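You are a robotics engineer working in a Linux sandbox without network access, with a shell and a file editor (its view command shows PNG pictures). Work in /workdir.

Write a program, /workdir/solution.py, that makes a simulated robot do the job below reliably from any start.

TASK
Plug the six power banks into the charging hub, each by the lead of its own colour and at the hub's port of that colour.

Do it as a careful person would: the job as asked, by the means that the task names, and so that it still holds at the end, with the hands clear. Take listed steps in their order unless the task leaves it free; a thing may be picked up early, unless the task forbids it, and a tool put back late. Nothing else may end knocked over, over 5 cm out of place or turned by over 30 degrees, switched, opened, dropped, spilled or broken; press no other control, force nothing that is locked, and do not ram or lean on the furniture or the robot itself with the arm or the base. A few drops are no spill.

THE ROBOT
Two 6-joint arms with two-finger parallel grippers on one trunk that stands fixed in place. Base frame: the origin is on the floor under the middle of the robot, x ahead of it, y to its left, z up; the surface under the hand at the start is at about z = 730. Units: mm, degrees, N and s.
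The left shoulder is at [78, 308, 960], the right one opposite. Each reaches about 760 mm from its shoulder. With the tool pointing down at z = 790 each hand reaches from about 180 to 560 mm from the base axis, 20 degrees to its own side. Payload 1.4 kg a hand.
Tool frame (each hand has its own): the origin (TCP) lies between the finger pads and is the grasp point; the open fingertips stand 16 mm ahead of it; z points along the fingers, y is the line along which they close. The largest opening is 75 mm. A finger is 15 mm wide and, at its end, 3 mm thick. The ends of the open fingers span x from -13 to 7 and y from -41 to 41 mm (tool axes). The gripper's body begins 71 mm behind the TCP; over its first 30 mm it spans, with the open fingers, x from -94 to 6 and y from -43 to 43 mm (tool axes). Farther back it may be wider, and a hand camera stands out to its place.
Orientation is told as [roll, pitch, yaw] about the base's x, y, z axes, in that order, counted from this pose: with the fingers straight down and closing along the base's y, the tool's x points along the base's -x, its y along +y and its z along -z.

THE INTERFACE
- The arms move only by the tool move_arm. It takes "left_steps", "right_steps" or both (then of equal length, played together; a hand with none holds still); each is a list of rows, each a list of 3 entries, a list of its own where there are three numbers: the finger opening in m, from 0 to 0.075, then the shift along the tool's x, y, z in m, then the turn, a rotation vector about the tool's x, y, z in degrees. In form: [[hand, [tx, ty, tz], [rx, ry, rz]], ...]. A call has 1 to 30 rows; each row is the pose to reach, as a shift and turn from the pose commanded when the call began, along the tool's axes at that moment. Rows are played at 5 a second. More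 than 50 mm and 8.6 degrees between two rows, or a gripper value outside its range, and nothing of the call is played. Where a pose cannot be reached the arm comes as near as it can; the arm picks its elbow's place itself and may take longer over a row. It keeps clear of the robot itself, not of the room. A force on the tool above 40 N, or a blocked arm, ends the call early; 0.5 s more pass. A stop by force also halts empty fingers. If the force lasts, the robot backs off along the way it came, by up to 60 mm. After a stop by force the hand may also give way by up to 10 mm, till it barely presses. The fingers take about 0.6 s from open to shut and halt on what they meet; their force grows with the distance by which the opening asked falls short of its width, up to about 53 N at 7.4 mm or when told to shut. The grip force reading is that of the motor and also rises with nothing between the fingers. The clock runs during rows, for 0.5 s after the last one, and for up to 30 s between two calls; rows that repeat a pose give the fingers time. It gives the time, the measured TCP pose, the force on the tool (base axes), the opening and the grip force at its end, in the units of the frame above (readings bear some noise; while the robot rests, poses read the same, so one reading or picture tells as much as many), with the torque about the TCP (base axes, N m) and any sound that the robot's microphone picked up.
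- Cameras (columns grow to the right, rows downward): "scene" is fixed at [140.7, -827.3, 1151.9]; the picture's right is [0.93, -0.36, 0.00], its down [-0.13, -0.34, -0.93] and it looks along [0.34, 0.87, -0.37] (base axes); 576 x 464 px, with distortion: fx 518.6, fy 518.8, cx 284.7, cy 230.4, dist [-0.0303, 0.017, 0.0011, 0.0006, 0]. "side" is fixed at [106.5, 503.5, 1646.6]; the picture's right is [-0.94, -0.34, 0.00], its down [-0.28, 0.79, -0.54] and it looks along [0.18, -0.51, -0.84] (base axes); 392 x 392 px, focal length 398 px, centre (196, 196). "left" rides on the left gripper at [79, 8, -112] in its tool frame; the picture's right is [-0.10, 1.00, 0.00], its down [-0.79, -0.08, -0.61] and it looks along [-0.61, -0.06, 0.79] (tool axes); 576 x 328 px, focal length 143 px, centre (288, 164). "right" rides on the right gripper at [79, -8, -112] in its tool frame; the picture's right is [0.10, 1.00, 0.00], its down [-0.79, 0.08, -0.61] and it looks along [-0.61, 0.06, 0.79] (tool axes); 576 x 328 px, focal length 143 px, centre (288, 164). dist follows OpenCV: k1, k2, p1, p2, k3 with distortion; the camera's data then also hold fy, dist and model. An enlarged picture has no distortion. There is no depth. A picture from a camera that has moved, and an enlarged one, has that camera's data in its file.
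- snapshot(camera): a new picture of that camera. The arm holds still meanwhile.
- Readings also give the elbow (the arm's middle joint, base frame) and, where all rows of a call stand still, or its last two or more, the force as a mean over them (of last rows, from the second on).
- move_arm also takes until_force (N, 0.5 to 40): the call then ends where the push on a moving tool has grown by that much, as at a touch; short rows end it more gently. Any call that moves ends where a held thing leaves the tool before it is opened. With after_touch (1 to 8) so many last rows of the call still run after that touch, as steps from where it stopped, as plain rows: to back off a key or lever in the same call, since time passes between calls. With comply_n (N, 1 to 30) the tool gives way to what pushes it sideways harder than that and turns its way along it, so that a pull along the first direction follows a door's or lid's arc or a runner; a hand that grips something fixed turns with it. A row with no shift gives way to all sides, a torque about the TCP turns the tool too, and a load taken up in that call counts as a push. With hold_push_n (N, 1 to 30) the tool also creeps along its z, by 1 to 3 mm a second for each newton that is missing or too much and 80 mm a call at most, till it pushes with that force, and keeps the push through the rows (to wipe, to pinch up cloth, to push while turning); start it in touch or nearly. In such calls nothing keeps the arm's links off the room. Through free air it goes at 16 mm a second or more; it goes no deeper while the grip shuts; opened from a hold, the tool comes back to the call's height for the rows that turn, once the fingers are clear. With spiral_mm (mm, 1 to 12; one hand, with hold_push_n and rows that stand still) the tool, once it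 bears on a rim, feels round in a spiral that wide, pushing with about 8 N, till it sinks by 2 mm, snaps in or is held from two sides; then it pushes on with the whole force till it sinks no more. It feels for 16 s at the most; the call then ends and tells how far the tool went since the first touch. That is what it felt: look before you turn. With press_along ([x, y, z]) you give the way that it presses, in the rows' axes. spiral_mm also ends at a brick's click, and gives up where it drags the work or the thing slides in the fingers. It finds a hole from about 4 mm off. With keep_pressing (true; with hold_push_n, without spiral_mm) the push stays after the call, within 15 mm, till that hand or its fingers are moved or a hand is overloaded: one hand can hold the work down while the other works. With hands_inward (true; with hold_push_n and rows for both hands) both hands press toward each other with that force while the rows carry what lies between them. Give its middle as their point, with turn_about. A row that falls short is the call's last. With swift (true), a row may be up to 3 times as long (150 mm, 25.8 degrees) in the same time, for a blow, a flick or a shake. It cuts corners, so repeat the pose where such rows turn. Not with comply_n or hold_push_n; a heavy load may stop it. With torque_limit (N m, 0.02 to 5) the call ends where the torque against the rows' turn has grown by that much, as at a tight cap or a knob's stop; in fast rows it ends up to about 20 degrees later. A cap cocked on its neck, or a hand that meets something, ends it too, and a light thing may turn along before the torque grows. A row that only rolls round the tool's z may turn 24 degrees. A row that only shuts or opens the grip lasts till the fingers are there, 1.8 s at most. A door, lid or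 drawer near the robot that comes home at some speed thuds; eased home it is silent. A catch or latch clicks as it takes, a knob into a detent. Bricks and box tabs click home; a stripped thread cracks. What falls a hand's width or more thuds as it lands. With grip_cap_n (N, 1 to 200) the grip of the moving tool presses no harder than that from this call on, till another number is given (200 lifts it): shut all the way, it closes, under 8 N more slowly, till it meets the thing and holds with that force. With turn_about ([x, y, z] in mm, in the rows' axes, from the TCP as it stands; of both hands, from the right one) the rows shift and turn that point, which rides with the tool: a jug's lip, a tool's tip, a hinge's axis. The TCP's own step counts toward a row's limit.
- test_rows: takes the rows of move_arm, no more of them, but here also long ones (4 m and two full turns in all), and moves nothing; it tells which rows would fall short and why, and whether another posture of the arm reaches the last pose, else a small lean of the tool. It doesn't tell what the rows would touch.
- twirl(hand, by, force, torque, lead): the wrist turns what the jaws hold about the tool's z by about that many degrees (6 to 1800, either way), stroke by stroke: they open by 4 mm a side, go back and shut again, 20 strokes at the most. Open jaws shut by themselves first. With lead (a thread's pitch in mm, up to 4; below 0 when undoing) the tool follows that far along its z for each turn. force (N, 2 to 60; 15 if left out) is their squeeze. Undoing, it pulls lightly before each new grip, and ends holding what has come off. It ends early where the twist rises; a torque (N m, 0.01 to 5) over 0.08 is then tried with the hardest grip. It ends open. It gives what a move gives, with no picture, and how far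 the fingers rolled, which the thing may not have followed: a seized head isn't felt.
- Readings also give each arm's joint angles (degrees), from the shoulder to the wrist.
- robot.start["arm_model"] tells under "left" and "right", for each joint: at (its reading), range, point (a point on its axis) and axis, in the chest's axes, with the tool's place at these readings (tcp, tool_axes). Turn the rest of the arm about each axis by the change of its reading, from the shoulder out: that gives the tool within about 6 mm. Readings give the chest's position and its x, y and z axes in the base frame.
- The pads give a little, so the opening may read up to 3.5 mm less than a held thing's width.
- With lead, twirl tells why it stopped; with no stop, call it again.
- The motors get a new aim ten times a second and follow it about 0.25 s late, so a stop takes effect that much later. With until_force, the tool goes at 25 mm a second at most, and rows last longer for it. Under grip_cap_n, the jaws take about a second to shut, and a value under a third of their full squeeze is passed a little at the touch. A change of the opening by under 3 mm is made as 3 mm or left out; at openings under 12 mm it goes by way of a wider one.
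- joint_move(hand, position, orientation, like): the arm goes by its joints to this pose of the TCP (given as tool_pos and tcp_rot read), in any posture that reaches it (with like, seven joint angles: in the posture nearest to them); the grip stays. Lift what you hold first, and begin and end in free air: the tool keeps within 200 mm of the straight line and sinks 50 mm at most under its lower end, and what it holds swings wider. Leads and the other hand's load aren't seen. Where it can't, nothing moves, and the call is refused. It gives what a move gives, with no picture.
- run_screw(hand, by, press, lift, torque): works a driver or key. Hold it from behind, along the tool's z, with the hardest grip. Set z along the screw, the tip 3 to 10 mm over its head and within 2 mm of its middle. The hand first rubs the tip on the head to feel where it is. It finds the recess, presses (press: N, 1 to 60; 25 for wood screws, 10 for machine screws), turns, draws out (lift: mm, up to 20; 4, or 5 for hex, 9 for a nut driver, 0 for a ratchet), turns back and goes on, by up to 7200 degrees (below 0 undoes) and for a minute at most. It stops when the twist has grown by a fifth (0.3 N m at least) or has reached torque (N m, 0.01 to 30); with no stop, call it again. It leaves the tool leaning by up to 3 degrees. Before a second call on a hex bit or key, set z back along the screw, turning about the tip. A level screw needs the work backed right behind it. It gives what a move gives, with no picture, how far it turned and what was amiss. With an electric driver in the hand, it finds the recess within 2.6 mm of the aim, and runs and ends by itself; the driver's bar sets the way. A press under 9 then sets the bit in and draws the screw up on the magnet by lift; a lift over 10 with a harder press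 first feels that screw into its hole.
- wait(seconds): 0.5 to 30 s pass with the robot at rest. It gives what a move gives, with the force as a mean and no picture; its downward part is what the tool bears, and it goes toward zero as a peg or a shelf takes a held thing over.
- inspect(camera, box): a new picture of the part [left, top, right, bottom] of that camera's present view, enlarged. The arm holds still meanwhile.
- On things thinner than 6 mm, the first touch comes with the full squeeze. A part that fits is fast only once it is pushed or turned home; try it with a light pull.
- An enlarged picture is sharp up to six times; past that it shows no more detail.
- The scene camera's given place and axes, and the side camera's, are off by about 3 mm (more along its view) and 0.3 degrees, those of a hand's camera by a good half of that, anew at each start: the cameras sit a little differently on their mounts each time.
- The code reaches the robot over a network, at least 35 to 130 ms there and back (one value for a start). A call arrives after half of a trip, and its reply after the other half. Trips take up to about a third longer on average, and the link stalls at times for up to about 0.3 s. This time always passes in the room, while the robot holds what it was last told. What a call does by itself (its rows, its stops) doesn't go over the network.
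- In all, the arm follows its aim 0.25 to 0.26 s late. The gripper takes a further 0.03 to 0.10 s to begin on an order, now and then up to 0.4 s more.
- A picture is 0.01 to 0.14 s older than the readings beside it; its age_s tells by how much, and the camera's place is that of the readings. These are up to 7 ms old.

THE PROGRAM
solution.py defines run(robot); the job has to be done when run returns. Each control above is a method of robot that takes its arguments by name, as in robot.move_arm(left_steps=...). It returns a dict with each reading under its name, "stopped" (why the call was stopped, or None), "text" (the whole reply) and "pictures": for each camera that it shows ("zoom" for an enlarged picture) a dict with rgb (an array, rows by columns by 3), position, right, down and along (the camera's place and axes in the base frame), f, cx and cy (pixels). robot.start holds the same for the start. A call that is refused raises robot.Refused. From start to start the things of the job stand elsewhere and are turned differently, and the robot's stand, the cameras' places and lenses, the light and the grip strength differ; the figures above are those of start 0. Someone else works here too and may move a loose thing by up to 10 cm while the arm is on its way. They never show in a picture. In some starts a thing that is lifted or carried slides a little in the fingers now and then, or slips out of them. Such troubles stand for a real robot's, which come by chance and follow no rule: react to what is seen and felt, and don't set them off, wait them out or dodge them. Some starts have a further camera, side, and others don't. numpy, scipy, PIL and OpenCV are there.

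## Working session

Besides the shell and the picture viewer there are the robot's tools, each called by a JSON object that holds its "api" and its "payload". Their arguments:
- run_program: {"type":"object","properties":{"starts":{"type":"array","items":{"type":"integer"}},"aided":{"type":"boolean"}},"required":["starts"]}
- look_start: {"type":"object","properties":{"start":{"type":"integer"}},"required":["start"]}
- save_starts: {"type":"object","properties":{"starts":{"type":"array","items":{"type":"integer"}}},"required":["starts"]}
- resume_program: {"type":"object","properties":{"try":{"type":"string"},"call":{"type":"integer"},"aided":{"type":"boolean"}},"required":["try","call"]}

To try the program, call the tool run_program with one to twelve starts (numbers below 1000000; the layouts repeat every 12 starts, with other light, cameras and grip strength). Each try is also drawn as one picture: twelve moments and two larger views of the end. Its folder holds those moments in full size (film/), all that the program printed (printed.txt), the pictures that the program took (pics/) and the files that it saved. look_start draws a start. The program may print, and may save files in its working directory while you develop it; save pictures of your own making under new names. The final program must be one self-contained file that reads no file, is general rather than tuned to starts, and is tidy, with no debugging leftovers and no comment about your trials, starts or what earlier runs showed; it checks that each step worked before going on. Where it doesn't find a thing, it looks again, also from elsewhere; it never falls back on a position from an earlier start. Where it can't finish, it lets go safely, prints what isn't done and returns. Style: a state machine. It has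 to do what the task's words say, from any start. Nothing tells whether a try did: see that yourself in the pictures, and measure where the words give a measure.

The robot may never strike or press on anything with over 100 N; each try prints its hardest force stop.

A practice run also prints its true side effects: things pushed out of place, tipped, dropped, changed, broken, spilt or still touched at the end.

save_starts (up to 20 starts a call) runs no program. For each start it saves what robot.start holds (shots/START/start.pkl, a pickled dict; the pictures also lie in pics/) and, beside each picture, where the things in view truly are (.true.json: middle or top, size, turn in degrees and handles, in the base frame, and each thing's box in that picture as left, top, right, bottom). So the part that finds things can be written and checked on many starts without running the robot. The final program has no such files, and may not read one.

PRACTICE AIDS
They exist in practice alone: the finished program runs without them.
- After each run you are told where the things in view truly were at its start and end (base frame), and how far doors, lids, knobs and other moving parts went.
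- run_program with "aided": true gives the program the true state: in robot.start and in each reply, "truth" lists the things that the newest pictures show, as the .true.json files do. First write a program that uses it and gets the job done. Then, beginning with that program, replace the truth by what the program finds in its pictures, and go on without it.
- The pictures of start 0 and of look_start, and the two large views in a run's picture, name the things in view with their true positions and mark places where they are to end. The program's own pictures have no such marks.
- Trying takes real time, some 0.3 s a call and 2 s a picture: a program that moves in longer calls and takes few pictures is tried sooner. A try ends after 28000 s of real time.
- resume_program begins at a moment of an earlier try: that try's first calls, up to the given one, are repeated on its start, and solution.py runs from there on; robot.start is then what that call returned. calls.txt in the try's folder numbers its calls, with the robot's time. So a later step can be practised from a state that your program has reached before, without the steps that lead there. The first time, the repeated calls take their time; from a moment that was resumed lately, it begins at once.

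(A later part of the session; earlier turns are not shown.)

```bash
cd /workdir && cat src/a_geom.py src/b_vision.py src/c_things.py
```

```text
from itertools import permutations, product

import cv2
import numpy as np
from numpy.linalg import inv, norm
from scipy.optimize import least_squares
from scipy.spatial import KDTree
from scipy.spatial.transform import Rotation


def turn(vector):
    return Rotation.from_rotvec(vector, degrees=True).as_matrix()


def turn_of(T):
    return Rotation.from_matrix(T[:3, :3]).as_rotvec(degrees=True)


def euler(roll=0.0, pitch=0.0, yaw=0.0):
    return Rotation.from_euler('xyz', [roll, pitch, yaw], degrees=True).as_matrix()


def angles(T):
    return Rotation.from_matrix(T[:3, :3]).as_euler('xyz', degrees=True)


def pose(place=(0, 0, 0), axes=None):
    T = np.eye(4)
    T[:3, 3] = place
    if axes is not None:
        T[:3, :3] = axes
    return T


def carry(T, points):
    return np.asarray(points) @ T[:3, :3].T + T[:3, 3]


def tool(place, tilt, yaw=0.0, roll=0.0):
    """A tool pose whose fingers point down, and forward by tilt degrees."""
    return pose(place, euler(roll, 0, yaw) @ euler(0, -tilt) @ np.diag([-1.0, 1.0, -1.0]))


def between(A, B, share):
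    return pose(A[:3, 3] + share * (B[:3, 3] - A[:3, 3]), turn(share * turn_of(B @ inv(A))) @ A[:3, :3])


def wrap(degrees, period=360):
    return (degrees + period / 2) % period - period / 2


class Chain:
    """The kinematics of one arm, in the base frame."""
    JOINTS = [0, 1, 3, 4, 5, 6]

    def __init__(self, model, chest):
        self.zero = np.array(model['at'])[self.JOINTS]
        self.limits = np.array(model['range'])[self.JOINTS]
        self.points = carry(chest, np.array(model['point'])[self.JOINTS])
        axes = np.array(model['axis'])[self.JOINTS] @ chest[:3, :3].T
        self.axes = axes / norm(axes, axis=1, keepdims=True)
        self.home = chest @ pose(model['tcp'], Rotation.from_matrix(np.transpose(model['tool_axes'])).as_matrix())

    def links(self, q):
        """The tool's pose, and each joint's axis and a point on it."""
        T, axes, points = np.eye(4), [], []
        for R, axis, point in zip(turn(self.axes * (q - self.zero)[:, None]), self.axes, self.points):
            axes.append(T[:3, :3] @ axis)
            points.append(carry(T, point))
            T = T @ pose(point - R @ point, R)
        return T @ self.home, np.array(axes), np.array(points)

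    def forward(self, q):
        return self.links(q)[0]

    def solve(self, goal, q):
        """The joint angles near q that come closest to the goal, and by how much they miss it."""
        for _ in range(30):
            T, axes, points = self.links(q)
            error = np.r_[goal[:3, 3] - T[:3, 3], 4 * turn_of(goal @ inv(T))]
            if norm(error) < 0.005:
                break
            J = np.r_[np.radians(np.cross(axes, T[:3, 3] - points).T), 4 * axes.T]
            step = np.linalg.solve(J.T @ J + 0.02 * np.eye(6), J.T @ error)
            q = np.clip(q + step * min(1, 20 / abs(step).max()), *self.limits.T)
        return q, norm(error)


# ---------------------------------------------------------------- pictures

COLOURS = ('red', 'orange', 'yellow', 'green', 'blue', 'purple')
HUES = np.array([2.0, 23.0, 46.0, 124.0, 221.0, 275.0])
HUE_SPANS = np.array([11.0, 11.0, 12.0, 35.0, 25.0, 25.0])
GAMMA = 1.8


def colour_cast(rgb):
    """The gain of each channel, judged by the grey parts of a picture."""
    image = rgb.astype(np.float32)
    high, low = image.max(2), image.min(2)
    grey = image[(high > 60) & (high < 235) & (high - low < 0.3 * high)]
    return np.median(grey / grey.mean(1, keepdims=True), 0)


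class View:
    """A picture with its colours sorted. T is the camera's pose in the station's frame."""

    def __init__(self, picture, cast):
        self.rgb = picture['rgb']
        self.f, self.centre = picture['f'], np.array([picture['cx'], picture['cy']])
        axes = np.stack([picture['right'], picture['down'], picture['along']], 1)
        self.read = self.T = pose(picture['position'], Rotation.from_matrix(axes).as_matrix())
        balanced = (self.rgb / cast).astype(np.float32)
        smooth = cv2.GaussianBlur(balanced, (0, 0), 0.6)
        self.hue, saturation, value = cv2.split(cv2.cvtColor(smooth / 255, cv2.COLOR_RGB2HSV))
        self.purity = saturation * value / (value + 0.06)
        off = abs(wrap(self.hue[..., None] - HUES.astype(np.float32)))
        vivid = (self.purity > 0.28) & (saturation * value > 0.06) & (off.min(2) < 25)
        self.kind = np.where(vivid, off.argmin(2), -1).astype(np.int8)
        self.light = cv2.GaussianBlur((balanced / 160) ** GAMMA * (160 / GAMMA), (0, 0), 0.6)
        self.tinted = {None: np.dstack([self.light, smooth.min(2)])}

    def layers(self, colour):
        """The light of each pixel, and how purely it shows that colour; for None, how white it is."""
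        if colour not in self.tinted:
            share = np.clip((HUE_SPANS[colour] - abs(wrap(self.hue - HUES[colour]))) / 6 + 0.5, 0, 1)
            self.tinted[colour] = np.dstack([self.light, self.purity * share]).astype(np.float32)
        return self.tinted[colour]

    def foreign(self, colour):
        """Which pixels show another colour than that, or lie right beside such."""
        return cv2.dilate(((self.kind >= 0) & (self.kind != colour)).astype(np.uint8), np.ones((5, 5)))

    def project(self, points, T=None):
        seen = carry(inv(self.T if T is None else T), points)
        return seen[..., :2] / np.maximum(seen[..., 2:], 1.0) * self.f + self.centre

    def on_level(self, pixels, z):
        """Where the rays of these pixels meet the level z."""
        flat = (np.asarray(pixels, float) - self.centre) / self.f
        rays = flat @ self.T[:3, :2].T + self.T[:3, 2]
        return self.T[:3, 3] + rays * (z - self.T[2, 3]) / np.minimum(rays[..., 2:], -1e-3)

    def patches(self):
        """The colour and the middle of each whole, four-cornered patch."""
        found = []
        for colour in range(len(COLOURS)):
            count, index, stats, _ = cv2.connectedComponentsWithStats((self.kind == colour).astype(np.uint8))
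            for i, (x, y, w, h, area) in enumerate(stats[1:count], 1):
                if area < 25 or min(x, y) < 3 or x + w > index.shape[1] - 3 or y + h > index.shape[0] - 3:
                    continue
                m = cv2.moments((index[y:y + h, x:x + w] == i).astype(np.uint8))
                fill = area ** 2 / (12 * np.sqrt(max(m['mu20'] * m['mu02'] - m['mu11'] ** 2, 1e-6)))
                if 0.97 < fill < 1.08:
                    found.append((colour, np.array([x + m['m10'] / area, y + m['m01'] / area])))
        return found


def rounded_box(low, high, radius):
    """Points whose hull is a box, or a flat plate, with rounded edges."""
    low, high = np.array(low, float), np.array(high, float)
    radii = np.minimum(radius, (high - low) / 2)
    arc = np.radians(np.linspace(0, 90, 5))
    ball = np.array([[np.cos(u) * np.cos(v), np.sin(u) * np.cos(v), np.sin(v)] for u in arc for v in arc])
    if radius and not radii.all():
        ball = np.zeros((5, 3))
        ball[:, radii > 0] = np.stack([np.cos(arc), np.sin(arc)], 1)
    signs = np.array(np.meshgrid(*[[-1, 1]] * 3)).reshape(3, -1, 1).transpose(1, 2, 0)
    points = (low + high) / 2 + signs * ((high - low) / 2 - radii + ball * radii)
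    return np.unique(points.reshape(-1, 3).round(3), axis=0)


class Part:
    """A convex solid of one colour, a hole in that colour, or (with no colour) a thin bright rim.

    A buried part may have cables on it, so its edges against other colours don't count.
    """

    def __init__(self, solid, colour, hole=False, shown=None, faint=0.25, buried=False):
        self.solid, self.colour, self.sign = solid, colour, -1 if hole else 1
        self.shown, self.faint, self.buried = shown, faint, buried

    def outline(self, view, T, spacing=1.5):
        """Points on the silhouette: in the part's frame, in the picture, their normals, pixels per mm."""
        seen = carry(inv(view.T) @ T, self.solid)
        if seen[:, 2].min() < 25:
            return None
        pixels = seen[:, :2] / seen[:, 2:] * view.f + view.centre
        size = np.array(view.kind.shape[::-1])
        if (pixels.max(0) < 0).any() or (pixels.min(0) > size).any():
            return None
        ring = cv2.convexHull(pixels.astype(np.float32), returnPoints=False)[:, 0]
        ring = np.r_[ring, ring[0]]
        run = np.r_[0, np.cumsum(norm(np.diff(pixels[ring], axis=0), axis=1))]
        step = max(spacing * view.f / seen[:, 2].mean(), 2.0)
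        marks = np.arange(step / 2, run[-1], step)
        i = np.searchsorted(run, marks) - 1
        a, b, t = ring[i], ring[i + 1], (marks - run[i]) / (run[i + 1] - run[i])
        t = t / seen[b, 2] / (t / seen[b, 2] + (1 - t) / seen[a, 2])
        points = self.solid[a] + t[:, None] * (self.solid[b] - self.solid[a])
        side = pixels[b] - pixels[a]
        normals = side[:, ::-1] * [1, -1] / norm(side, axis=1, keepdims=True)
        scale = view.f / (seen[a, 2] + t * (seen[b, 2] - seen[a, 2]))
        pixels = view.project(carry(T, points))
        keep = (pixels > 5).all(1) & (pixels < size - 6).all(1)
        if self.shown:
            keep &= self.shown(points)
        return (points[keep], pixels[keep], normals[keep], scale[keep]) if keep.any() else None


class Edges:
    """The outline of a part as it is found in a view, within reach mm of where it is expected."""

    def __init__(self, view, part, outline, reach):
        points, pixels, normals, scale = outline
        span = int(max(2, np.ceil(reach * scale.mean())))
        flank = int(np.clip(round(0.5 * scale.mean()), 2, 3))
        steps = np.arange(-span - flank - 1, span + flank + 2)
        across = pixels[:, None] + steps[:, None] * normals[:, None] * part.sign
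        along = normals[:, None, ::-1] * [-1, 1]
        layers = sum(cv2.remap(view.layers(part.colour), (across + k * along).astype(np.float32), None,
                               cv2.INTER_LINEAR, borderMode=cv2.BORDER_REPLICATE) for k in (-1, 0, 1)) / 3
        profile, mid = layers[..., 3], np.arange(flank + 1, len(steps) - flank - 1)
        if part.colour is None:
            far = max(2, round(1.1 * scale.mean()))
            ground = np.maximum(*[profile[:, np.clip(mid + k, 0, len(steps) - 1)] for k in (-far, far)])
            peak = cv2.GaussianBlur(profile, (0, 1), max(0.6, 0.25 * scale.mean()))
            good = peak[:, mid] - ground > 5 + 0.08 * ground
            strength = 1.0
        else:
            peak = norm(np.gradient(layers[..., :3], axis=1), axis=2)
            inner, outer = profile[:, mid - flank], profile[:, mid + flank]
            good = (inner > part.faint) & (inner - outer > 0.6 * part.faint) & (outer < 0.6 * inner)
            strength = peak[:, mid] * (inner - outer)
        hidden = np.zeros(good.shape, bool)
        if part.buried:
            hidden = cv2.remap(view.foreign(part.colour), across.astype(np.float32), None, cv2.INTER_NEAREST)[:, mid + 1] > 0
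        good &= ~hidden & (peak[:, mid] >= peak[:, mid - 1]) & (peak[:, mid] > peak[:, mid + 1])
        best = mid[np.where(good, strength / (1 + (2 * steps[mid] / span) ** 2), -1).argmax(1)]
        a, b, c = (peak[np.arange(len(best)), best + k] for k in (-1, 0, 1))
        shift = (steps[best] + np.clip(0.5 * (a - c) / np.minimum(a - 2 * b + c, -1e-3), -0.6, 0.6)) * part.sign
        found = good.any(1)
        self.view, self.part, self.sought = view, part, len(found) - 0.7 * (hidden[:, span] & ~found).sum()
        self.points, self.normals, self.scale = points[found], normals[found], scale[found]
        self.pixels = (pixels + shift[:, None] * normals)[found]

    def misfit(self, T):
        return ((self.view.project(carry(T, self.points)) - self.pixels) * self.normals).sum(1)


class Fit:
    """Finds the numbers x, each within about its spread of zero, that lay the parts onto the views.

    place(x, view) gives the pose of the parts for that view.
    """

    def __init__(self, views, parts, place, spread, reaches):
        spread = np.asarray(spread, float)
        self.x, self.matched, self.share, self.edges = np.zeros(len(spread)), 0, 0.0, []
        for reach in reaches:
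            self.edges = [Edges(view, part, outline, reach) for view in views for part in parts
                          if (outline := part.outline(view, place(self.x, view)))]
            if not sum(len(edges.points) for edges in self.edges):
                self.matched, self.share = 0, 0.0
                return

            def misfit(x):
                poses = {view: place(x, view) for view in views}
                return np.concatenate([edges.misfit(poses[edges.view]) for edges in self.edges])

            scale = np.concatenate([edges.scale for edges in self.edges])
            start = misfit(self.x)
            J = np.stack([(misfit(self.x + 0.02 * d) - start) / 0.02 for d in np.diag(spread)], 1)
            step = np.zeros(len(spread))
            for softness in (0.6, 0.4, 0.25, 0.25):
                weight = 1.5 / (1 + ((start + J @ step) / np.maximum(softness * reach * scale, 0.4)) ** 2) ** 2
                step = -np.linalg.solve((J.T * weight) @ J + np.eye(len(spread)),
                                        (J.T * weight) @ start + self.x / spread)
            self.x = self.x + step * spread
            self.matched = int((abs(start + J @ step) < np.maximum(0.3 * scale, 0.7)).sum())
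            self.share = self.matched / sum(edges.sought for edges in self.edges)


# ---------------------------------------------------------------- the things
# The station's frame has its origin on the table under the middle of the hub's front, x into the hub, z up.

PORT_HEIGHT = 33.0
LEAD_LENGTH = 440.0
HUB_PORTS = (2.5 - np.arange(6)) * 36.0
BANK_PORTS = np.array([265.0, 220.0, 175.0, -175.0, -220.0, -265.0])
LABELS = np.array([[0, y, 11.8] for y in HUB_PORTS] + [[15.0, y, 54.85] for y in HUB_PORTS])
FURNITURE = [rounded_box([-1, -114, 0], [110, 114, 56], 0)] + [
    rounded_box([-4, y - 71, 0], [110, y + 71, 46], 0) for y in (220, -220)]


class Shape:
    """A kind of plug. Its frame lies in the middle of its body, with x toward the metal tip."""

    def __init__(self, name, size, shell, force):
        self.name, self.half, self.seated, self.force = name, np.array(size) / 2, shell - 0.5, force
        self.tip = np.array([size[0] / 2 + shell, 0, 0])
        self.body = rounded_box(-self.half, self.half, 2.2)
        self.bounds = rounded_box(-self.half - [10, 0, 0], self.half + [shell, 0, 0], 0)


LARGE = Shape('large', (25.7, 15.9, 8.9), 9.0, 22)
SMALL = Shape('small', (23.8, 12.35, 8.0), 6.5, 21)


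def hub_parts(colours):
    parts = []
    for y, colour in zip(HUB_PORTS, colours):
        parts.append(Part(rounded_box([0, y - 12, 5.45], [0, y + 12, 18.2], 3.8), colour))
        parts.append(Part(rounded_box([5.65, y - 12, 54.85], [24.3, y + 12, 54.85], 3.9), colour))
        parts.append(Part(rounded_box([0, y - 6.93, PORT_HEIGHT - 3.27], [0, y + 6.93, PORT_HEIGHT + 3.27], 0), None))
    return parts


def bank_parts(y, colour):
    return [Part(rounded_box([0, y - 5.35, PORT_HEIGHT - 2.55], [0, y + 5.35, PORT_HEIGHT + 2.55], 0), colour, hole=True),
            Part(rounded_box([0, y - 11.85, 21.3], [94.5, y + 11.85, 44.6], 3.0), colour,
                 shown=lambda points: (points[:, 2] > 34) | (points[:, 0] < 1.5))]


def match_labels(view):
    """Lays the hub's two rows of labels onto the patches of a view.

    Gives a score, the camera's pose that goes with it, and for each label that is seen its colour and pixel.
    """
    patches = view.patches()
    best = (0, None, {})
    if len(patches) < 6:
        return best
    colours, pixels = (np.array(column) for column in zip(*patches))
    spots = view.on_level(pixels, LABELS[0, 2])
    for a, b in np.ndindex(len(spots), len(spots)):
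        line = spots[a] - spots[b]
        if line[1] <= 1.5 * abs(line[0]) or colours[a] == colours[b]:
            continue
        facing = euler(yaw=np.degrees(np.arctan2(line[0], line[1])))
        for apart in range(2, 6):
            stretch = (HUB_PORTS[0] - HUB_PORTS[apart]) / norm(line)
            for first in range(6 - apart if 0.8 < stretch < 1.25 else 0):
                T = pose(LABELS[first] + facing @ (view.T[:3, 3] - spots[a]) * stretch, facing @ view.T[:3, :3])
                off = norm(view.project(LABELS, T)[:, None] - pixels, axis=2) * norm(LABELS[first] - T[:3, 3]) / view.f
                nearest, hit = off.argmin(1), off.min(1) < 8
                same = (colours[nearest[:6]] == colours[nearest[6:]])[hit[:6] & hit[6:]]
                score = hit.sum() + same.sum() - 3 * (~same).sum() - off.min(1)[hit].mean() / 8
                if score > best[0]:
                    best = (score, T, {k: patches[nearest[k]] for k in np.flatnonzero(hit)})
    return best
```

```bash
cd /workdir && cat src/d_arm.py src/e_survey.py
```

```text
# ---------------------------------------------------------------- the arms

STIFFNESS = np.radians([80, 80, 80, 10, 10, 10])  # N m for each degree that a joint lags its aim
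OPEN = 75.0
TABLE_LEVEL = 730.0
TRUNK_EDGE = np.array([160.0, 845.0])  # x and z of the upper front edge of the plate that the arms stand on
CORNER = np.array([7.0, 0, 16])  # the lowest place of the fingertips, with the tool tilted forward


def fingers(opening):
    """Points on each of the two fingers, in the tool's frame."""
    up = np.arange(0, 88, 4.0)
    thickness = np.interp(up, [0, 27, 60, 87], [2.5, 8.5, 21, 26])
    one = np.concatenate([np.stack([7 - deep * (14 + 0.9 * up), opening / 2 + out * thickness, 16 - up], 1)
                          for deep in (0, 0.5, 1) for out in (0, 1)])
    return [one, one * [1, -1, 1]]


class Trouble(Exception):
    """A step that did not work."""


class Arm:
    """One arm. Its poses are true ones in the station's frame: the readings, corrected by the joints' offsets."""

    def __init__(self, robot, side):
        start = robot.start
        self.robot, self.side, self.sign = robot, side, 1 if side == 'left' else -1
        self.chain = Chain(start['arm_model'][side], pose(start['chest position'], np.transpose(start['chest axes'])))
        self.station = pose([0, 0, TABLE_LEVEL])
        self.offsets = self.usual_offsets = np.zeros(6)
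        self.opening, self.sounds = OPEN, set()
        self.take(start)
        self.aim = self.read
        picture = start['pictures'][side]
        self.cast = colour_cast(picture['rgb'])
        self.lens = View(picture, self.cast)
        self.mount = inv(self.read) @ self.lens.read

    def take(self, reply):
        self.read = pose(reply[self.side + '_tool_pos'], euler(*reply[self.side + '_tcp_rot'])) @ tool((0, 0, 0), 0)
        self.q = self.chain.solve(self.read, np.array(reply[self.side + '_joint angles'])[Chain.JOINTS])[0]
        self.gap = reply[self.side + '_finger_gap']
        self.stopped = reply['stopped']
        self.listen(reply)

    def listen(self, reply):
        self.sounds |= {sound for sound in ('snap', 'pop') if sound in reply.get('heard', '')}

    def correction(self, q, offsets=None):
        """Turns a pose that is read at the joint angles q into the true one."""
        offsets = self.offsets if offsets is None else offsets
        return inv(self.station) @ self.chain.forward(q + offsets) @ inv(self.chain.forward(q))

    def where(self):
        return self.correction(self.q) @ self.read

    def fingertips(self):
        return carry(self.where(), CORNER)

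    def joints(self, T):
        return self.chain.solve(self.station @ T, self.q + self.offsets)[0] - self.offsets

    def reserve(self, T):
        """How far the joints stay from their limits and the hand from the trunk; below 0 the pose is out of reach."""
        goal = self.station @ T
        swing = self.sign * np.degrees(np.arctan2(*(self.chain.points[0] - goal[:3, 3])[1::-1] * [1, -1]))
        q, miss = self.chain.solve(goal, np.array([swing, 40, 90, 30, 90, 0.0]))
        q = q - self.usual_offsets
        bulges = carry(self.chain.forward(q), [self.mount[:3, 3], (0, 35, -85), (0, -35, -85), (0, 0, 0)])
        clear = norm(np.maximum(bulges[:, ::2] - TRUNK_EDGE, 0), axis=1).min() - 34
        return -miss if miss > 0.5 else min(abs(q[:, None] - self.chain.limits).min() - 8, q[2] - 35, clear)

    def within_reach(self, T):
        """That pose, drawn toward the middle of the arm's range till the arm reaches it."""
        easy = carry(inv(self.station), [380, self.sign * 280, 900])
        for _ in range(40):
            if self.reserve(T) >= 0:
                break
            T = pose((easy - T[:3, 3]) * [1, 1, 0] * 0.06) @ T
        return T

    def room(self, T, opening, solids):
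        """How near the hand would come to the boxes around these solids."""
        camera = self.mount[:3, 3] + np.mgrid[-1:2, -1:2, -1:2].reshape(3, -1).T * 18
        points = carry(T, np.concatenate(fingers(opening) + [camera]))
        return min(norm(points - np.clip(points, solid.min(0), solid.max(0)), axis=1).min() for solid in solids)

    def play(self, aims, may_stall=False):
        """Commands these poses (as they would be read), one to a row where the step allows it."""
        while aims:
            aims = [row for start, goal in zip([self.aim] + aims, aims) for row in self.line(start, goal, 45)]
            steps, aims = [inv(self.aim) @ aim for aim in aims[:30]], aims[30:]
            rows = [[self.opening / 1000, (step[:3, 3] / 1000).tolist(), turn_of(step).tolist()] for step in steps]
            reply = self.robot.move_arm(**{self.side + '_steps': rows})
            self.take(reply)
            self.aim = self.read if self.stopped else self.aim @ steps[-1]
            if self.stopped and not (may_stall and 'blocked' in self.stopped):
                raise Trouble(f'the {self.side} arm was stopped: {self.stopped}')
            if 'out of reach' in reply['text']:
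                dbg('   SHORT', [l for l in reply['text'].split('\n') if 'out of reach' in l][0][50:], self.read[:3, 3], angles(self.read @ tool((0, 0, 0), 0)))  #D
                self.settle()

    def settle(self):
        """Commands the pose that the arm is at. A row that falls short leaves the commanded pose unknown."""
        self.aim = self.read
        goal = self.station @ self.within_reach(inv(self.station) @ self.read)
        self.take(self.robot.joint_move(hand=self.side, position=goal[:3, 3].tolist(), like=np.insert(self.q, 2, 0).tolist(),
                                        orientation=angles(goal @ tool((0, 0, 0), 0)).tolist()))
        self.aim = self.read if self.stopped else goal

    def line(self, start, goal, pace):
        count = int(np.ceil(max(norm(goal[:3, 3] - start[:3, 3]) / pace, norm(turn_of(goal @ inv(start))) / 7.5, 0.1)))
        return [between(start, goal, k / count) for k in range(1, count + 1)]

    def move(self, *goals, pace=35.0, lead=0.0, rest=1):
        """Goes through the goals in straight lines, pace mm to a row. The joints aim past them by lead."""
        aims = [self.aim]
        for goal in goals:
            aims += self.line(aims[-1], self.chain.forward(self.joints(goal) + lead), pace)
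        self.play(aims[1:] + aims[-1:] * rest)

    def lead_for(self, force, point):
        """How far the joints must aim past their place for the point to push with that force."""
        _, axes, points = self.chain.links(self.q + self.offsets)
        return np.cross(axes, carry(self.station, point) - points) @ (self.station[:3, :3] @ force) / 1000 / STIFFNESS

    def register(self, view, parts, reaches=(5, 3, 1.5, 0.7), least=60):
        """Refines the joints' offsets for this posture by the parts of the station that the view shows."""
        fit = Fit([view], parts, lambda x, _: view.T @ inv(self.correction(view.q, self.offsets + x) @ view.read),
                  np.full(6, 0.5), reaches)
        if fit.matched >= least:
            self.offsets = self.offsets + fit.x
            view.T = self.correction(view.q) @ view.read
        return fit.matched >= least

    def grip(self, opening):
        self.opening = opening
        self.play([self.aim] * 3)

    def look(self, target, zoom):
        size = np.array(self.lens.kind.shape[::-1])
        box = np.round(size / zoom)
        corner = np.clip(np.round(self.lens.project(target, self.where() @ self.mount) - box / 2), 0, size - box)
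        reply = self.robot.inspect(camera=self.side, box=np.r_[corner, corner + box].astype(int).tolist())
        self.listen(reply)
        view = View(reply['pictures']['zoom'], self.cast)
        view.q, view.T = self.q, self.correction(self.q) @ view.read
        view.fingers = [carry(inv(self.mount), finger) for finger in fingers(self.gap)]
        return view


class Station:
    """Finds the hub and the banks, and by them the offsets of the arms' joints."""

    def __init__(self, arms):
        self.arms = arms
        self.sightings = []
        self.hub_colours = None
        self.bank_ports = {}
        self.parts = []

    def sight(self, arm, view):
        """Finds the hub in a view, and keeps the place of its labels there for the calibration."""
        score, T, labels = match_labels(view)
        colours = self.hub_colours or [labels.get(k, labels.get(k + 6, [None]))[0] for k in range(6)]
        missing = set(range(6)) - set(colours)
        if score < 6 or len(missing) > 1 or len(missing) != colours.count(None):
            return False
        colours = [missing.pop() if colour is None else int(colour) for colour in colours]
        marks, pixels = LABELS[list(labels)], np.array([pixel for _, pixel in labels.values()])

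        def swung(x):
            return pose(x[:3] + T[:3, 3], turn(x[3:]) @ T[:3, :3])

        T = view.T = swung(least_squares(lambda x: np.r_[(view.project(marks, swung(x)) - pixels).ravel(), x / 10],
                                         np.zeros(6), loss='soft_l1').x)
        fit = Fit([view], hub_parts(colours), lambda x, _: T @ inv(swung(x)), [4, 4, 4, 1, 1, 1], (3, 2, 1, 0.7))
        if fit.matched < 250:
            return False
        view.T = swung(fit.x)
        if self.hub_colours is None:
            self.hub_colours, self.parts = colours, hub_parts(colours)
            rough = view.read @ inv(view.T)
            for each in self.arms:
                each.station = pose([*rough[:2, 3], each.station[2, 3]], euler(yaw=angles(rough)[2]))
        self.sightings.append((arm, view, marks, view.project(marks)))
        self.calibrate()
        return True

    def calibrate(self):
        def misfit(x):
            for arm, offsets in zip(self.arms, x[4:].reshape(2, 6)):
                arm.station = pose(x[:3], euler(yaw=x[3]))
                arm.offsets = arm.usual_offsets = offsets
            seen = [(view.project(marks, arm.correction(view.q) @ view.read) - pixels).ravel() * 200 / view.f
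                    for arm, view, marks, pixels in self.sightings]
            return np.concatenate(seen + [x[4:] / 2, [(x[2] - TABLE_LEVEL) / 3]])

        left, right = self.arms
        guess = np.r_[left.station[:3, 3], angles(left.station)[2], left.usual_offsets, right.usual_offsets]
        misfit(least_squares(misfit, guess, loss='soft_l1').x)

    def sight_banks(self, view):
        """Finds the banks in a view. Each one that shows gives the place of the port of its colour."""
        for slot in BANK_PORTS:
            face = np.array([[0, slot + y, z] for y in (-8, -4, 0, 4, 8) for z in (26, 39, 42)])
            kinds = cv2.remap(view.kind, view.project(face)[None].astype(np.float32), None, cv2.INTER_NEAREST, borderValue=-1)
            votes = np.bincount(kinds[kinds >= 0], minlength=len(COLOURS))
            colour = int(votes.argmax())
            if votes.max() >= 9 and colour not in self.bank_ports:
                fit = Fit([view], bank_parts(slot, colour), lambda x, _: pose(x), [2, 2, 1], (4, 2, 1, 0.7))
                if fit.matched >= 30:
                    self.bank_ports[colour] = slot
                    self.parts += bank_parts(slot, colour)
```

```bash
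cd /workdir && cat src/f_plugs.py src/g_grasp.py
```

```text
# ---------------------------------------------------------------- plugs on the table

UP = np.array([0, 0, 1.0])
ABOUT = pose(axes=euler(yaw=180))
STEP = 4.0
SHOWN = 0.45  # the share of its outline by which a plug counts as seen


class Plan:
    """The table as seen from straight above, one mm to a cell: the colour of what lies on it.

    What the view hides is filled in from an earlier plan. plugged are the colours of leads with an end in a port.
    """
    LOW, HIGH = np.array([-400, -420]), np.array([0, 400])
    BARE, UNSEEN = -1, -2

    def __init__(self, view, solids, plugged=(), earlier=None):
        kind = view.kind.copy()
        for solid in solids + [carry(view.T, finger) for finger in view.fingers]:
            if carry(inv(view.T), solid)[:, 2].min() > 5:
                corners = np.clip(view.project(solid), -2e4, 2e4).astype(np.int32)
                cv2.fillConvexPoly(kind, cv2.convexHull(corners), self.UNSEEN)
        x, y = np.mgrid[self.LOW[0]:self.HIGH[0], self.LOW[1]:self.HIGH[1]]
        pixels = view.project(np.stack([x, y, np.full_like(x, 4)], -1)).astype(np.float32)
        self.view = view
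        self.kind = self.seen = cv2.remap(kind, pixels, None, cv2.INTER_NEAREST, borderValue=self.UNSEEN)
        if earlier:
            self.kind = np.where(self.seen == self.UNSEEN, earlier.kind, self.seen)
        self.plugged = np.isin(self.kind, plugged)
        self.raised = self.plugged * np.interp(x, [-110, -60], [0, 1]).astype(np.float32)

    def at(self, points, layer=None):
        cells = np.clip(np.round(points[..., :2] - self.LOW).astype(int), 0, self.HIGH - self.LOW - 1)
        return (self.kind if layer is None else layer)[cells[..., 0], cells[..., 1]]

    def crowding(self, colour):
        """For each cell, how much the other leads would be in the way of taking a plug of that colour there."""
        others = (self.kind != colour) * (0.5 * (self.kind >= 0) + 0.5 * self.plugged + self.raised)
        others = np.where(self.kind == self.UNSEEN, 0.08, others)
        return 20 * (cv2.blur(others, (45, 49)) + cv2.blur(others, (21, 35)))

    def lumps(self, colour):
        """Places where that colour is wider than a cable, but narrower than a cloth."""
        mask = (self.seen == colour).astype(np.float32)
        seen = cv2.blur((self.seen != self.UNSEEN).astype(np.float32), (61, 61))
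        density = cv2.GaussianBlur(mask, (0, 0), 3.5) * (cv2.blur(mask, (61, 61)) < 0.42 * seen)
        for _ in range(12):
            cell = np.unravel_index(density.argmax(), density.shape)
            if density[cell] < 0.68:
                return
            cv2.circle(density, (int(cell[1]), int(cell[0])), 15, 0, -1)
            yield self.LOW + cell

    def strands(self, colour):
        """Level poses along the cable of that colour, where it runs singly and straight."""
        own = np.argwhere(self.kind == colour) + self.LOW
        found = []
        for near in KDTree(own).query_ball_point(own[np.unique(own // 7, axis=0, return_index=True)[1]], 11):
            if 45 < len(near) < 135:
                (thin, long), axes = np.linalg.eigh(np.cov(own[near].T))
                if thin < 3.4 and long > 26:
                    yaw = wrap(np.degrees(np.arctan2(axes[1, 1], axes[0, 1])), 180)
                    found.append(pose([*own[near].mean(0), 0], euler(yaw=yaw)))
        return found

    def follow(self, colour, start):
        """Follows the cable of that colour from a level pose backward, also under other cables.

        Gives a place for every step of its course, as far as it shows.
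        """
        worth = cv2.GaussianBlur((self.kind == colour) - 1.0 * (self.kind == self.BARE), (0, 0), 1) - 0.1
        bends = np.arange(-24, 25, 6)
        paths, headings, scores, peaks = start[None, None, :3, 3], angles(start)[2:] + 180, np.zeros(1), np.zeros(1)
        best = 0, paths[0]
        while len(paths) and paths.shape[1] < LEAD_LENGTH / STEP:
            parents, bend = np.repeat(np.arange(len(paths)), len(bends)), np.tile(bends, len(paths))
            headings = headings[parents] + bend
            places = paths[parents, -1] + STEP * np.stack([np.cos(np.radians(headings)), np.sin(np.radians(headings)), 0 * bend], 1)
            scores = scores[parents] + self.at(places, worth) - (bend / 26) ** 2
            peaks = np.maximum(peaks[parents], scores)
            order = np.flatnonzero(scores > peaks - 4)
            order = order[np.argsort(-scores[order])]
            cell = (places[order, 0] // 2 * 1000 + places[order, 1] // 2) * 100 + headings[order] % 360 // 12
            keep = order[np.sort(np.unique(cell, return_index=True)[1])[:800]]
            paths = np.concatenate([paths[parents[keep]], places[keep, None]], 1)
            headings, scores, peaks = headings[keep], scores[keep], peaks[keep]
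            if len(keep) and scores[0] > best[0]:
                best = scores[0], paths[0]
        return best[1]

    def covers(self, colour, line):
        """The steps of a cable's course at which another cable lies on it, each with that cable's colour."""
        found = {}
        for i, (a, b) in enumerate(zip(line, line[1:])):
            _, _, places = cells(pose(a, euler(yaw=np.degrees(np.arctan2(*(b - a)[1::-1])))), (0, STEP - 1), (-3, 3))
            for kinds in self.at(places):
                others = kinds[(kinds >= 0) & (kinds != colour)]
                if len(others) >= 3 and (kinds == colour).sum() <= 1:
                    found[i] = np.bincount(others).argmax()
        return found

    def course(self, colour):
        """The longest stretch of the cable of that colour that can be followed."""
        strands = self.strands(colour)
        return max((np.r_[self.follow(colour, spot @ ABOUT)[:0:-1], self.follow(colour, spot)]
                    for spot in strands[::len(strands) // 8 + 1]),
                   key=lambda line: (self.at(line) == colour).sum(), default=np.zeros((0, 3)))

    def best_lay(self, colour, shape, middle):
        """The pose near middle at which a plug of that shape explains the colours best, and its score."""
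        length, width = shape.half[:2]
        along = np.linspace(-length + 2, length - 2, 7)
        body = [(u, v) for u in along for v in np.linspace(-width + 1.2, width - 1.2, 4)]
        beside = [(u, v) for u in along for v in (-width - 3.5, width + 3.5)]
        beside += [(-length - u, v) for u in (5, 8) for v in (-6, 6)]
        ahead = [(length + u, v) for u in (5, 7, 9) for v in (-3, 0, 3)]
        cable = [(-length - u, 0) for u in (3, 5, 7, 9, 11, 13)]
        groups = ((body, 1.0), (beside, -0.7), (ahead, -0.4), (cable, 0.4))
        points = np.concatenate([group for group, _ in groups])
        weights = np.concatenate([np.full(len(group), weight / len(group)) for group, weight in groups])
        yaws = np.arange(-180, 180, 7.5)
        turned = points @ turn(np.outer(yaws, [0, 0, 1]))[:, :2, :2].transpose(0, 2, 1)
        places = middle + np.mgrid[-9:10:1.5, -9:10:1.5].reshape(2, -1).T
        kinds = self.at(places[:, None, None] + turned, self.seen)
        scores = np.where(kinds == colour, 1.0, np.where(kinds == self.BARE, 0.0, 0.4)) @ weights
        place, yaw = np.unravel_index(scores.argmax(), scores.shape)
        return pose([*places[place], shape.half[2]], euler(yaw=yaws[yaw])), scores.max()

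    def plugs(self, colour):
        """The plugs of that colour, surest first."""
        found = []
        for middle in self.lumps(colour):
            for shape in (LARGE, SMALL):
                T, score = self.best_lay(colour, shape, middle)
                if score > 0.8:
                    plug = Plug(colour, shape, T)
                    plug.T, share = plug.fit(self.view, T, UP, [3, 3, 6, 4, 3, 8], (3, 2, 1.2, 0.8), faint=0.25)
                    plug.trust, plug.plan = share + score / 2, self
                    found.append(plug)
        kept = []
        for plug in sorted(found, key=lambda plug: -plug.trust):
            if plug.trust > 0.9 and all(norm(plug.T[:3, 3] - other.T[:3, 3]) > 14 for other in kept):
                kept.append(plug)
        return kept


class Plug:
    def __init__(self, colour, shape, T, lying=True):
        self.colour, self.shape, self.T, self.lying, self.trust, self.plan = colour, shape, T, lying, 0.0, None

    def fit(self, view, start, known, spread, reaches, faint):
        """Fits a pose to the plug's outline, hardly moving it along the unit vector known.

        Gives the pose, and the share of the outline that was found.
        """
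        def place(x, _=None):
            return pose(x[:3] - 0.9 * known * (known @ x[:3])) @ start @ pose(axes=turn(x[3:]))

        fit = Fit([view], [Part(self.shape.body, self.colour, faint=faint, buried=self.lying)], place, spread, reaches)
        return place(fit.x), fit.share

    def contrast(self, view, T):
        """How much more of the plug's colour lies inside its outline than just outside."""
        tint = np.clip((view.layers(self.colour)[..., 3] - 0.04) / 0.08, 0, 1)
        corners = np.clip(view.project(carry(T, self.shape.body)), -2e3, 2e3).astype(np.int32)
        inside = cv2.fillConvexPoly(np.zeros(tint.shape, np.uint8), cv2.convexHull(corners), 1)
        size = 2 * round(2 * view.f / norm(T[:3, 3] - view.T[:3, 3])) + 1
        ring = cv2.dilate(inside, np.ones((size, size))) - inside
        shown = 1 - self.lying * view.foreign(self.colour)
        return cv2.mean(tint, inside * shown)[0] - cv2.mean(tint, ring * shown)[0]

    def search(self, view, shifts, pitches=(0,), rolls=(0,), freedom=1.0):
        """Measures the pose in a near view, trying it shifted and turned. Gives the share of the outline found.

        A lying plug's height, roll and pitch are as free as freedom says. A held plug keeps its distance.
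        """
        ray = self.T[:3, 3] - view.T[:3, 3]
        known = (1 - freedom) * UP if self.lying else ray / norm(ray)
        found = []
        for shift, pitch, roll in product(shifts, pitches, rolls):
            T, share = self.fit(view, self.T @ pose(shift, euler(roll, pitch)), known, [4, 4, 4, 2 * freedom, 5 * freedom, 3],
                                (4, 2.5, 1.5, 0.8, 0.5), faint=0.09)
            change = norm(T[:3, 3] - self.T[:3, 3]) + norm(turn_of(inv(self.T) @ T) * [0.2, 1, 1]) / 2
            found.append((share + self.contrast(view, T) - change / 80, share, T))
        _, share, T = max(found, key=lambda each: each[0])
        if share >= SHOWN:
            self.T = T
        return share


# ---------------------------------------------------------------- ways to take hold

def flat(T):
    """That pose, laid level on the table."""
    return pose([*T[:2, 3], 0], euler(yaw=angles(T)[2]))


def cells(T, along, across, step=1.0):
    """The cells of a rectangle in a level frame: their own two coordinates, and their places."""
    u, v = np.mgrid[along[0]:along[1] + step / 2:step, across[0]:across[1] + step / 2:step]
    return u, v, carry(T, np.stack([u, v, 0 * u], -1))


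def clutter(plan, frame, opening, own):
    """How much fingers that come down at this frame would meet cables. own tells the places that are to be gripped."""
    half = opening / 2
    u, v, places = cells(frame, (-14, 30), (-half - 10, half + 10))
    under = np.interp(abs(v), [half, half + 4.5, half + 5], [1, 0.1, 0]) * np.interp(u, [-4, -3, 8, 16, 17], [0, 1, 1, 0.3, 0])
    return (~own(places) * ((plan.at(places) >= 0) * under / 10 + plan.at(places, plan.raised) / 16)).sum()


def astray(places):
    """How far these places lie outside the part of the table where a plug is easy to take."""
    return norm(places[..., :2] - np.clip(places[..., :2], [-290, -275], [-75, 275]), axis=-1)


class Grasp:
    """A way to take a plug. Its spot is where the fingertips shut, in the level frame of the plug.

    They come down sweep mm ahead of it and go back from there, which shoves other cables off the plug.
    Only a firm grasp, on the back of the body, is good for plugging in. The others serve to shift the plug.
    """

    def __init__(self, plug, spot=None, play=14.0, sweep=0.0):
        self.plug, self.sweep = plug, sweep
        self.firm = spot is None
        self.spot = pose([5 - plug.shape.half[0], 0, 0]) if self.firm else spot
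        self.width = 2 * plug.shape.half[1]
        self.opening = self.width + play

    def frame(self, T=None):
        """The spot, at the level of the plug's underside, for the plug as it lies or at the pose T."""
        T = self.plug.T if T is None else T
        level = carry(T, self.spot[:3, 3])[2] - abs(T[2, 1:3]) @ self.plug.shape.half[1:]
        return pose(level * UP) @ flat(T) @ self.spot

    def tool_pose(self, height, ahead=0.0, T=None):
        pitch = np.clip(angles(self.plug.T if T is None else T)[1], -4, 16)
        return self.frame(T) @ tool([ahead, 0, height], 30 - self.firm * pitch) @ pose(-CORNER)

    def own(self, places):
        """Which of these places show the plug, or its cable right behind it."""
        plug, (u, v, _) = self.plug, np.moveaxis(carry(inv(flat(self.plug.T)), places), -1, 0)
        return (plug.plan.at(places) == plug.colour) & (u < plug.shape.half[0] + 4) & (abs(v) < plug.shape.half[1] + 3)

    def snag(self):
        """How far the plug must be drawn back to come out from under other cables."""
        tip, half = self.plug.shape.tip[0], self.plug.shape.half[1]
        u, _, places = cells(flat(self.plug.T), (min(self.spot[0, 3] + self.sweep + 4, tip + 12), tip + 12), (-half - 2, half + 2))
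        crossing = u[(self.plug.plan.at(places) >= 0) & ~self.own(places)]
        return tip + 15 - crossing.min() if len(crossing) > 8 else 0.0

    def shove(self):
        """How far the fingers would shove a lead that is plugged in."""
        plan, back = self.plug.plan, self.snag() + 5
        u, _, places = cells(self.frame(), (-back, self.sweep), (-self.opening / 2, self.opening / 2))
        met = u[plan.at(places, plan.plugged) & ~self.own(places)]
        return np.median(met) + back if len(met) > 20 else 0.0

    def cost(self):
        met = clutter(self.plug.plan, self.frame() @ pose([self.sweep, 0, 0]), self.opening, self.own)
        return met + 3 * (not self.firm) + self.sweep / 25 + self.shove() / 14 + (14 - self.opening + self.width) / 12


def grasps(plug):
    """The ways to take a plug that lies on the table."""
    length = plug.shape.half[0]
    return ([Grasp(plug, play=play, sweep=sweep) for play in (14, 9) for sweep in range(0, 41, 5)]
            + [Grasp(plug, pose([along, 0, 0]) @ ABOUT, play) for play in (14, 9) for along in (length - 6, 9 - length)])


class Tug:
    """A way to draw a plug into the open by its cable: the level pose where that is pinched, and the way it is pulled."""
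    OPENING, HEIGHT = 18.0, 12.0

    def __init__(self, spot, way, cost):
        self.spot, self.way, self.cost = spot, way, cost

    def tool_pose(self, height, share=0.0):
        return pose(share * self.way) @ self.spot @ tool([0, 0, height], 10) @ pose(-CORNER)


def tugs(plan, colour, line, anchor):
    """The tugs that move the plug at the start of a cable's course, best first. anchor is the port that holds its other end.

    No tug takes the fingers across a lead that is plugged in, and none draws its own lead tight.
    """
    crowding = plan.crowding(colour)
    fence = cv2.dilate((plan.plugged & (plan.kind != colour)).astype(np.uint8), np.ones((9, 9)))
    crossings = np.flatnonzero(plan.at(line, fence))
    fence = cv2.dilate(fence, np.ones((11, 11)))
    ways = np.array([euler(yaw=heading) @ [length, 0, 0] for heading in range(0, 360, 15) for length in range(40, 201, 20)])
    found = []
    for i in range(14, len(line) - 2, 2):
        place, along = line[i], line[i - 2] - line[i + 2]
        spot = pose(place, euler(yaw=wrap(np.degrees(np.arctan2(along[1], along[0])), 180)))
        pivot = crossings[crossings < i].max(initial=0)
        goals = place + ways
        reach = norm(goals - line[pivot], axis=1)
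        gain = reach - STEP * (i - pivot)
        landings = (line[np.clip(gain // STEP, 0, pivot).astype(int)]
                    + (goals - line[pivot]) * (np.maximum(gain - STEP * pivot, 0) / np.maximum(reach, 1))[:, None])
        good = (gain > 25) & (goals[:, 0] < -60) & (astray(goals) < 70) & ~plan.at(np.linspace(place, goals, 30), fence).any(0)
        if anchor is not None:
            good &= norm(goals - anchor, axis=1) < max(norm(place - anchor) + 12, LEAD_LENGTH - STEP * i - 50)
        met = clutter(plan, spot, Tug.OPENING, lambda at: (plan.at(at) == colour) & (abs(carry(inv(spot), at)[..., 1]) < 5))
        buckling = 2 * ((crossings > i) & (crossings < i + 25)).any()
        costs = (plan.at(landings, crowding) + astray(landings) / 6 + astray(goals) / 40 + norm(ways, axis=1) / 80
                 - 4 * gain / norm(ways, axis=1) + met + buckling + i / 60 + 5 * (plan.at(place) != colour))
        found += [Tug(spot, way, cost) for way, cost in zip(ways[good], costs[good])]
    return sorted(found, key=lambda tug: tug.cost)
```

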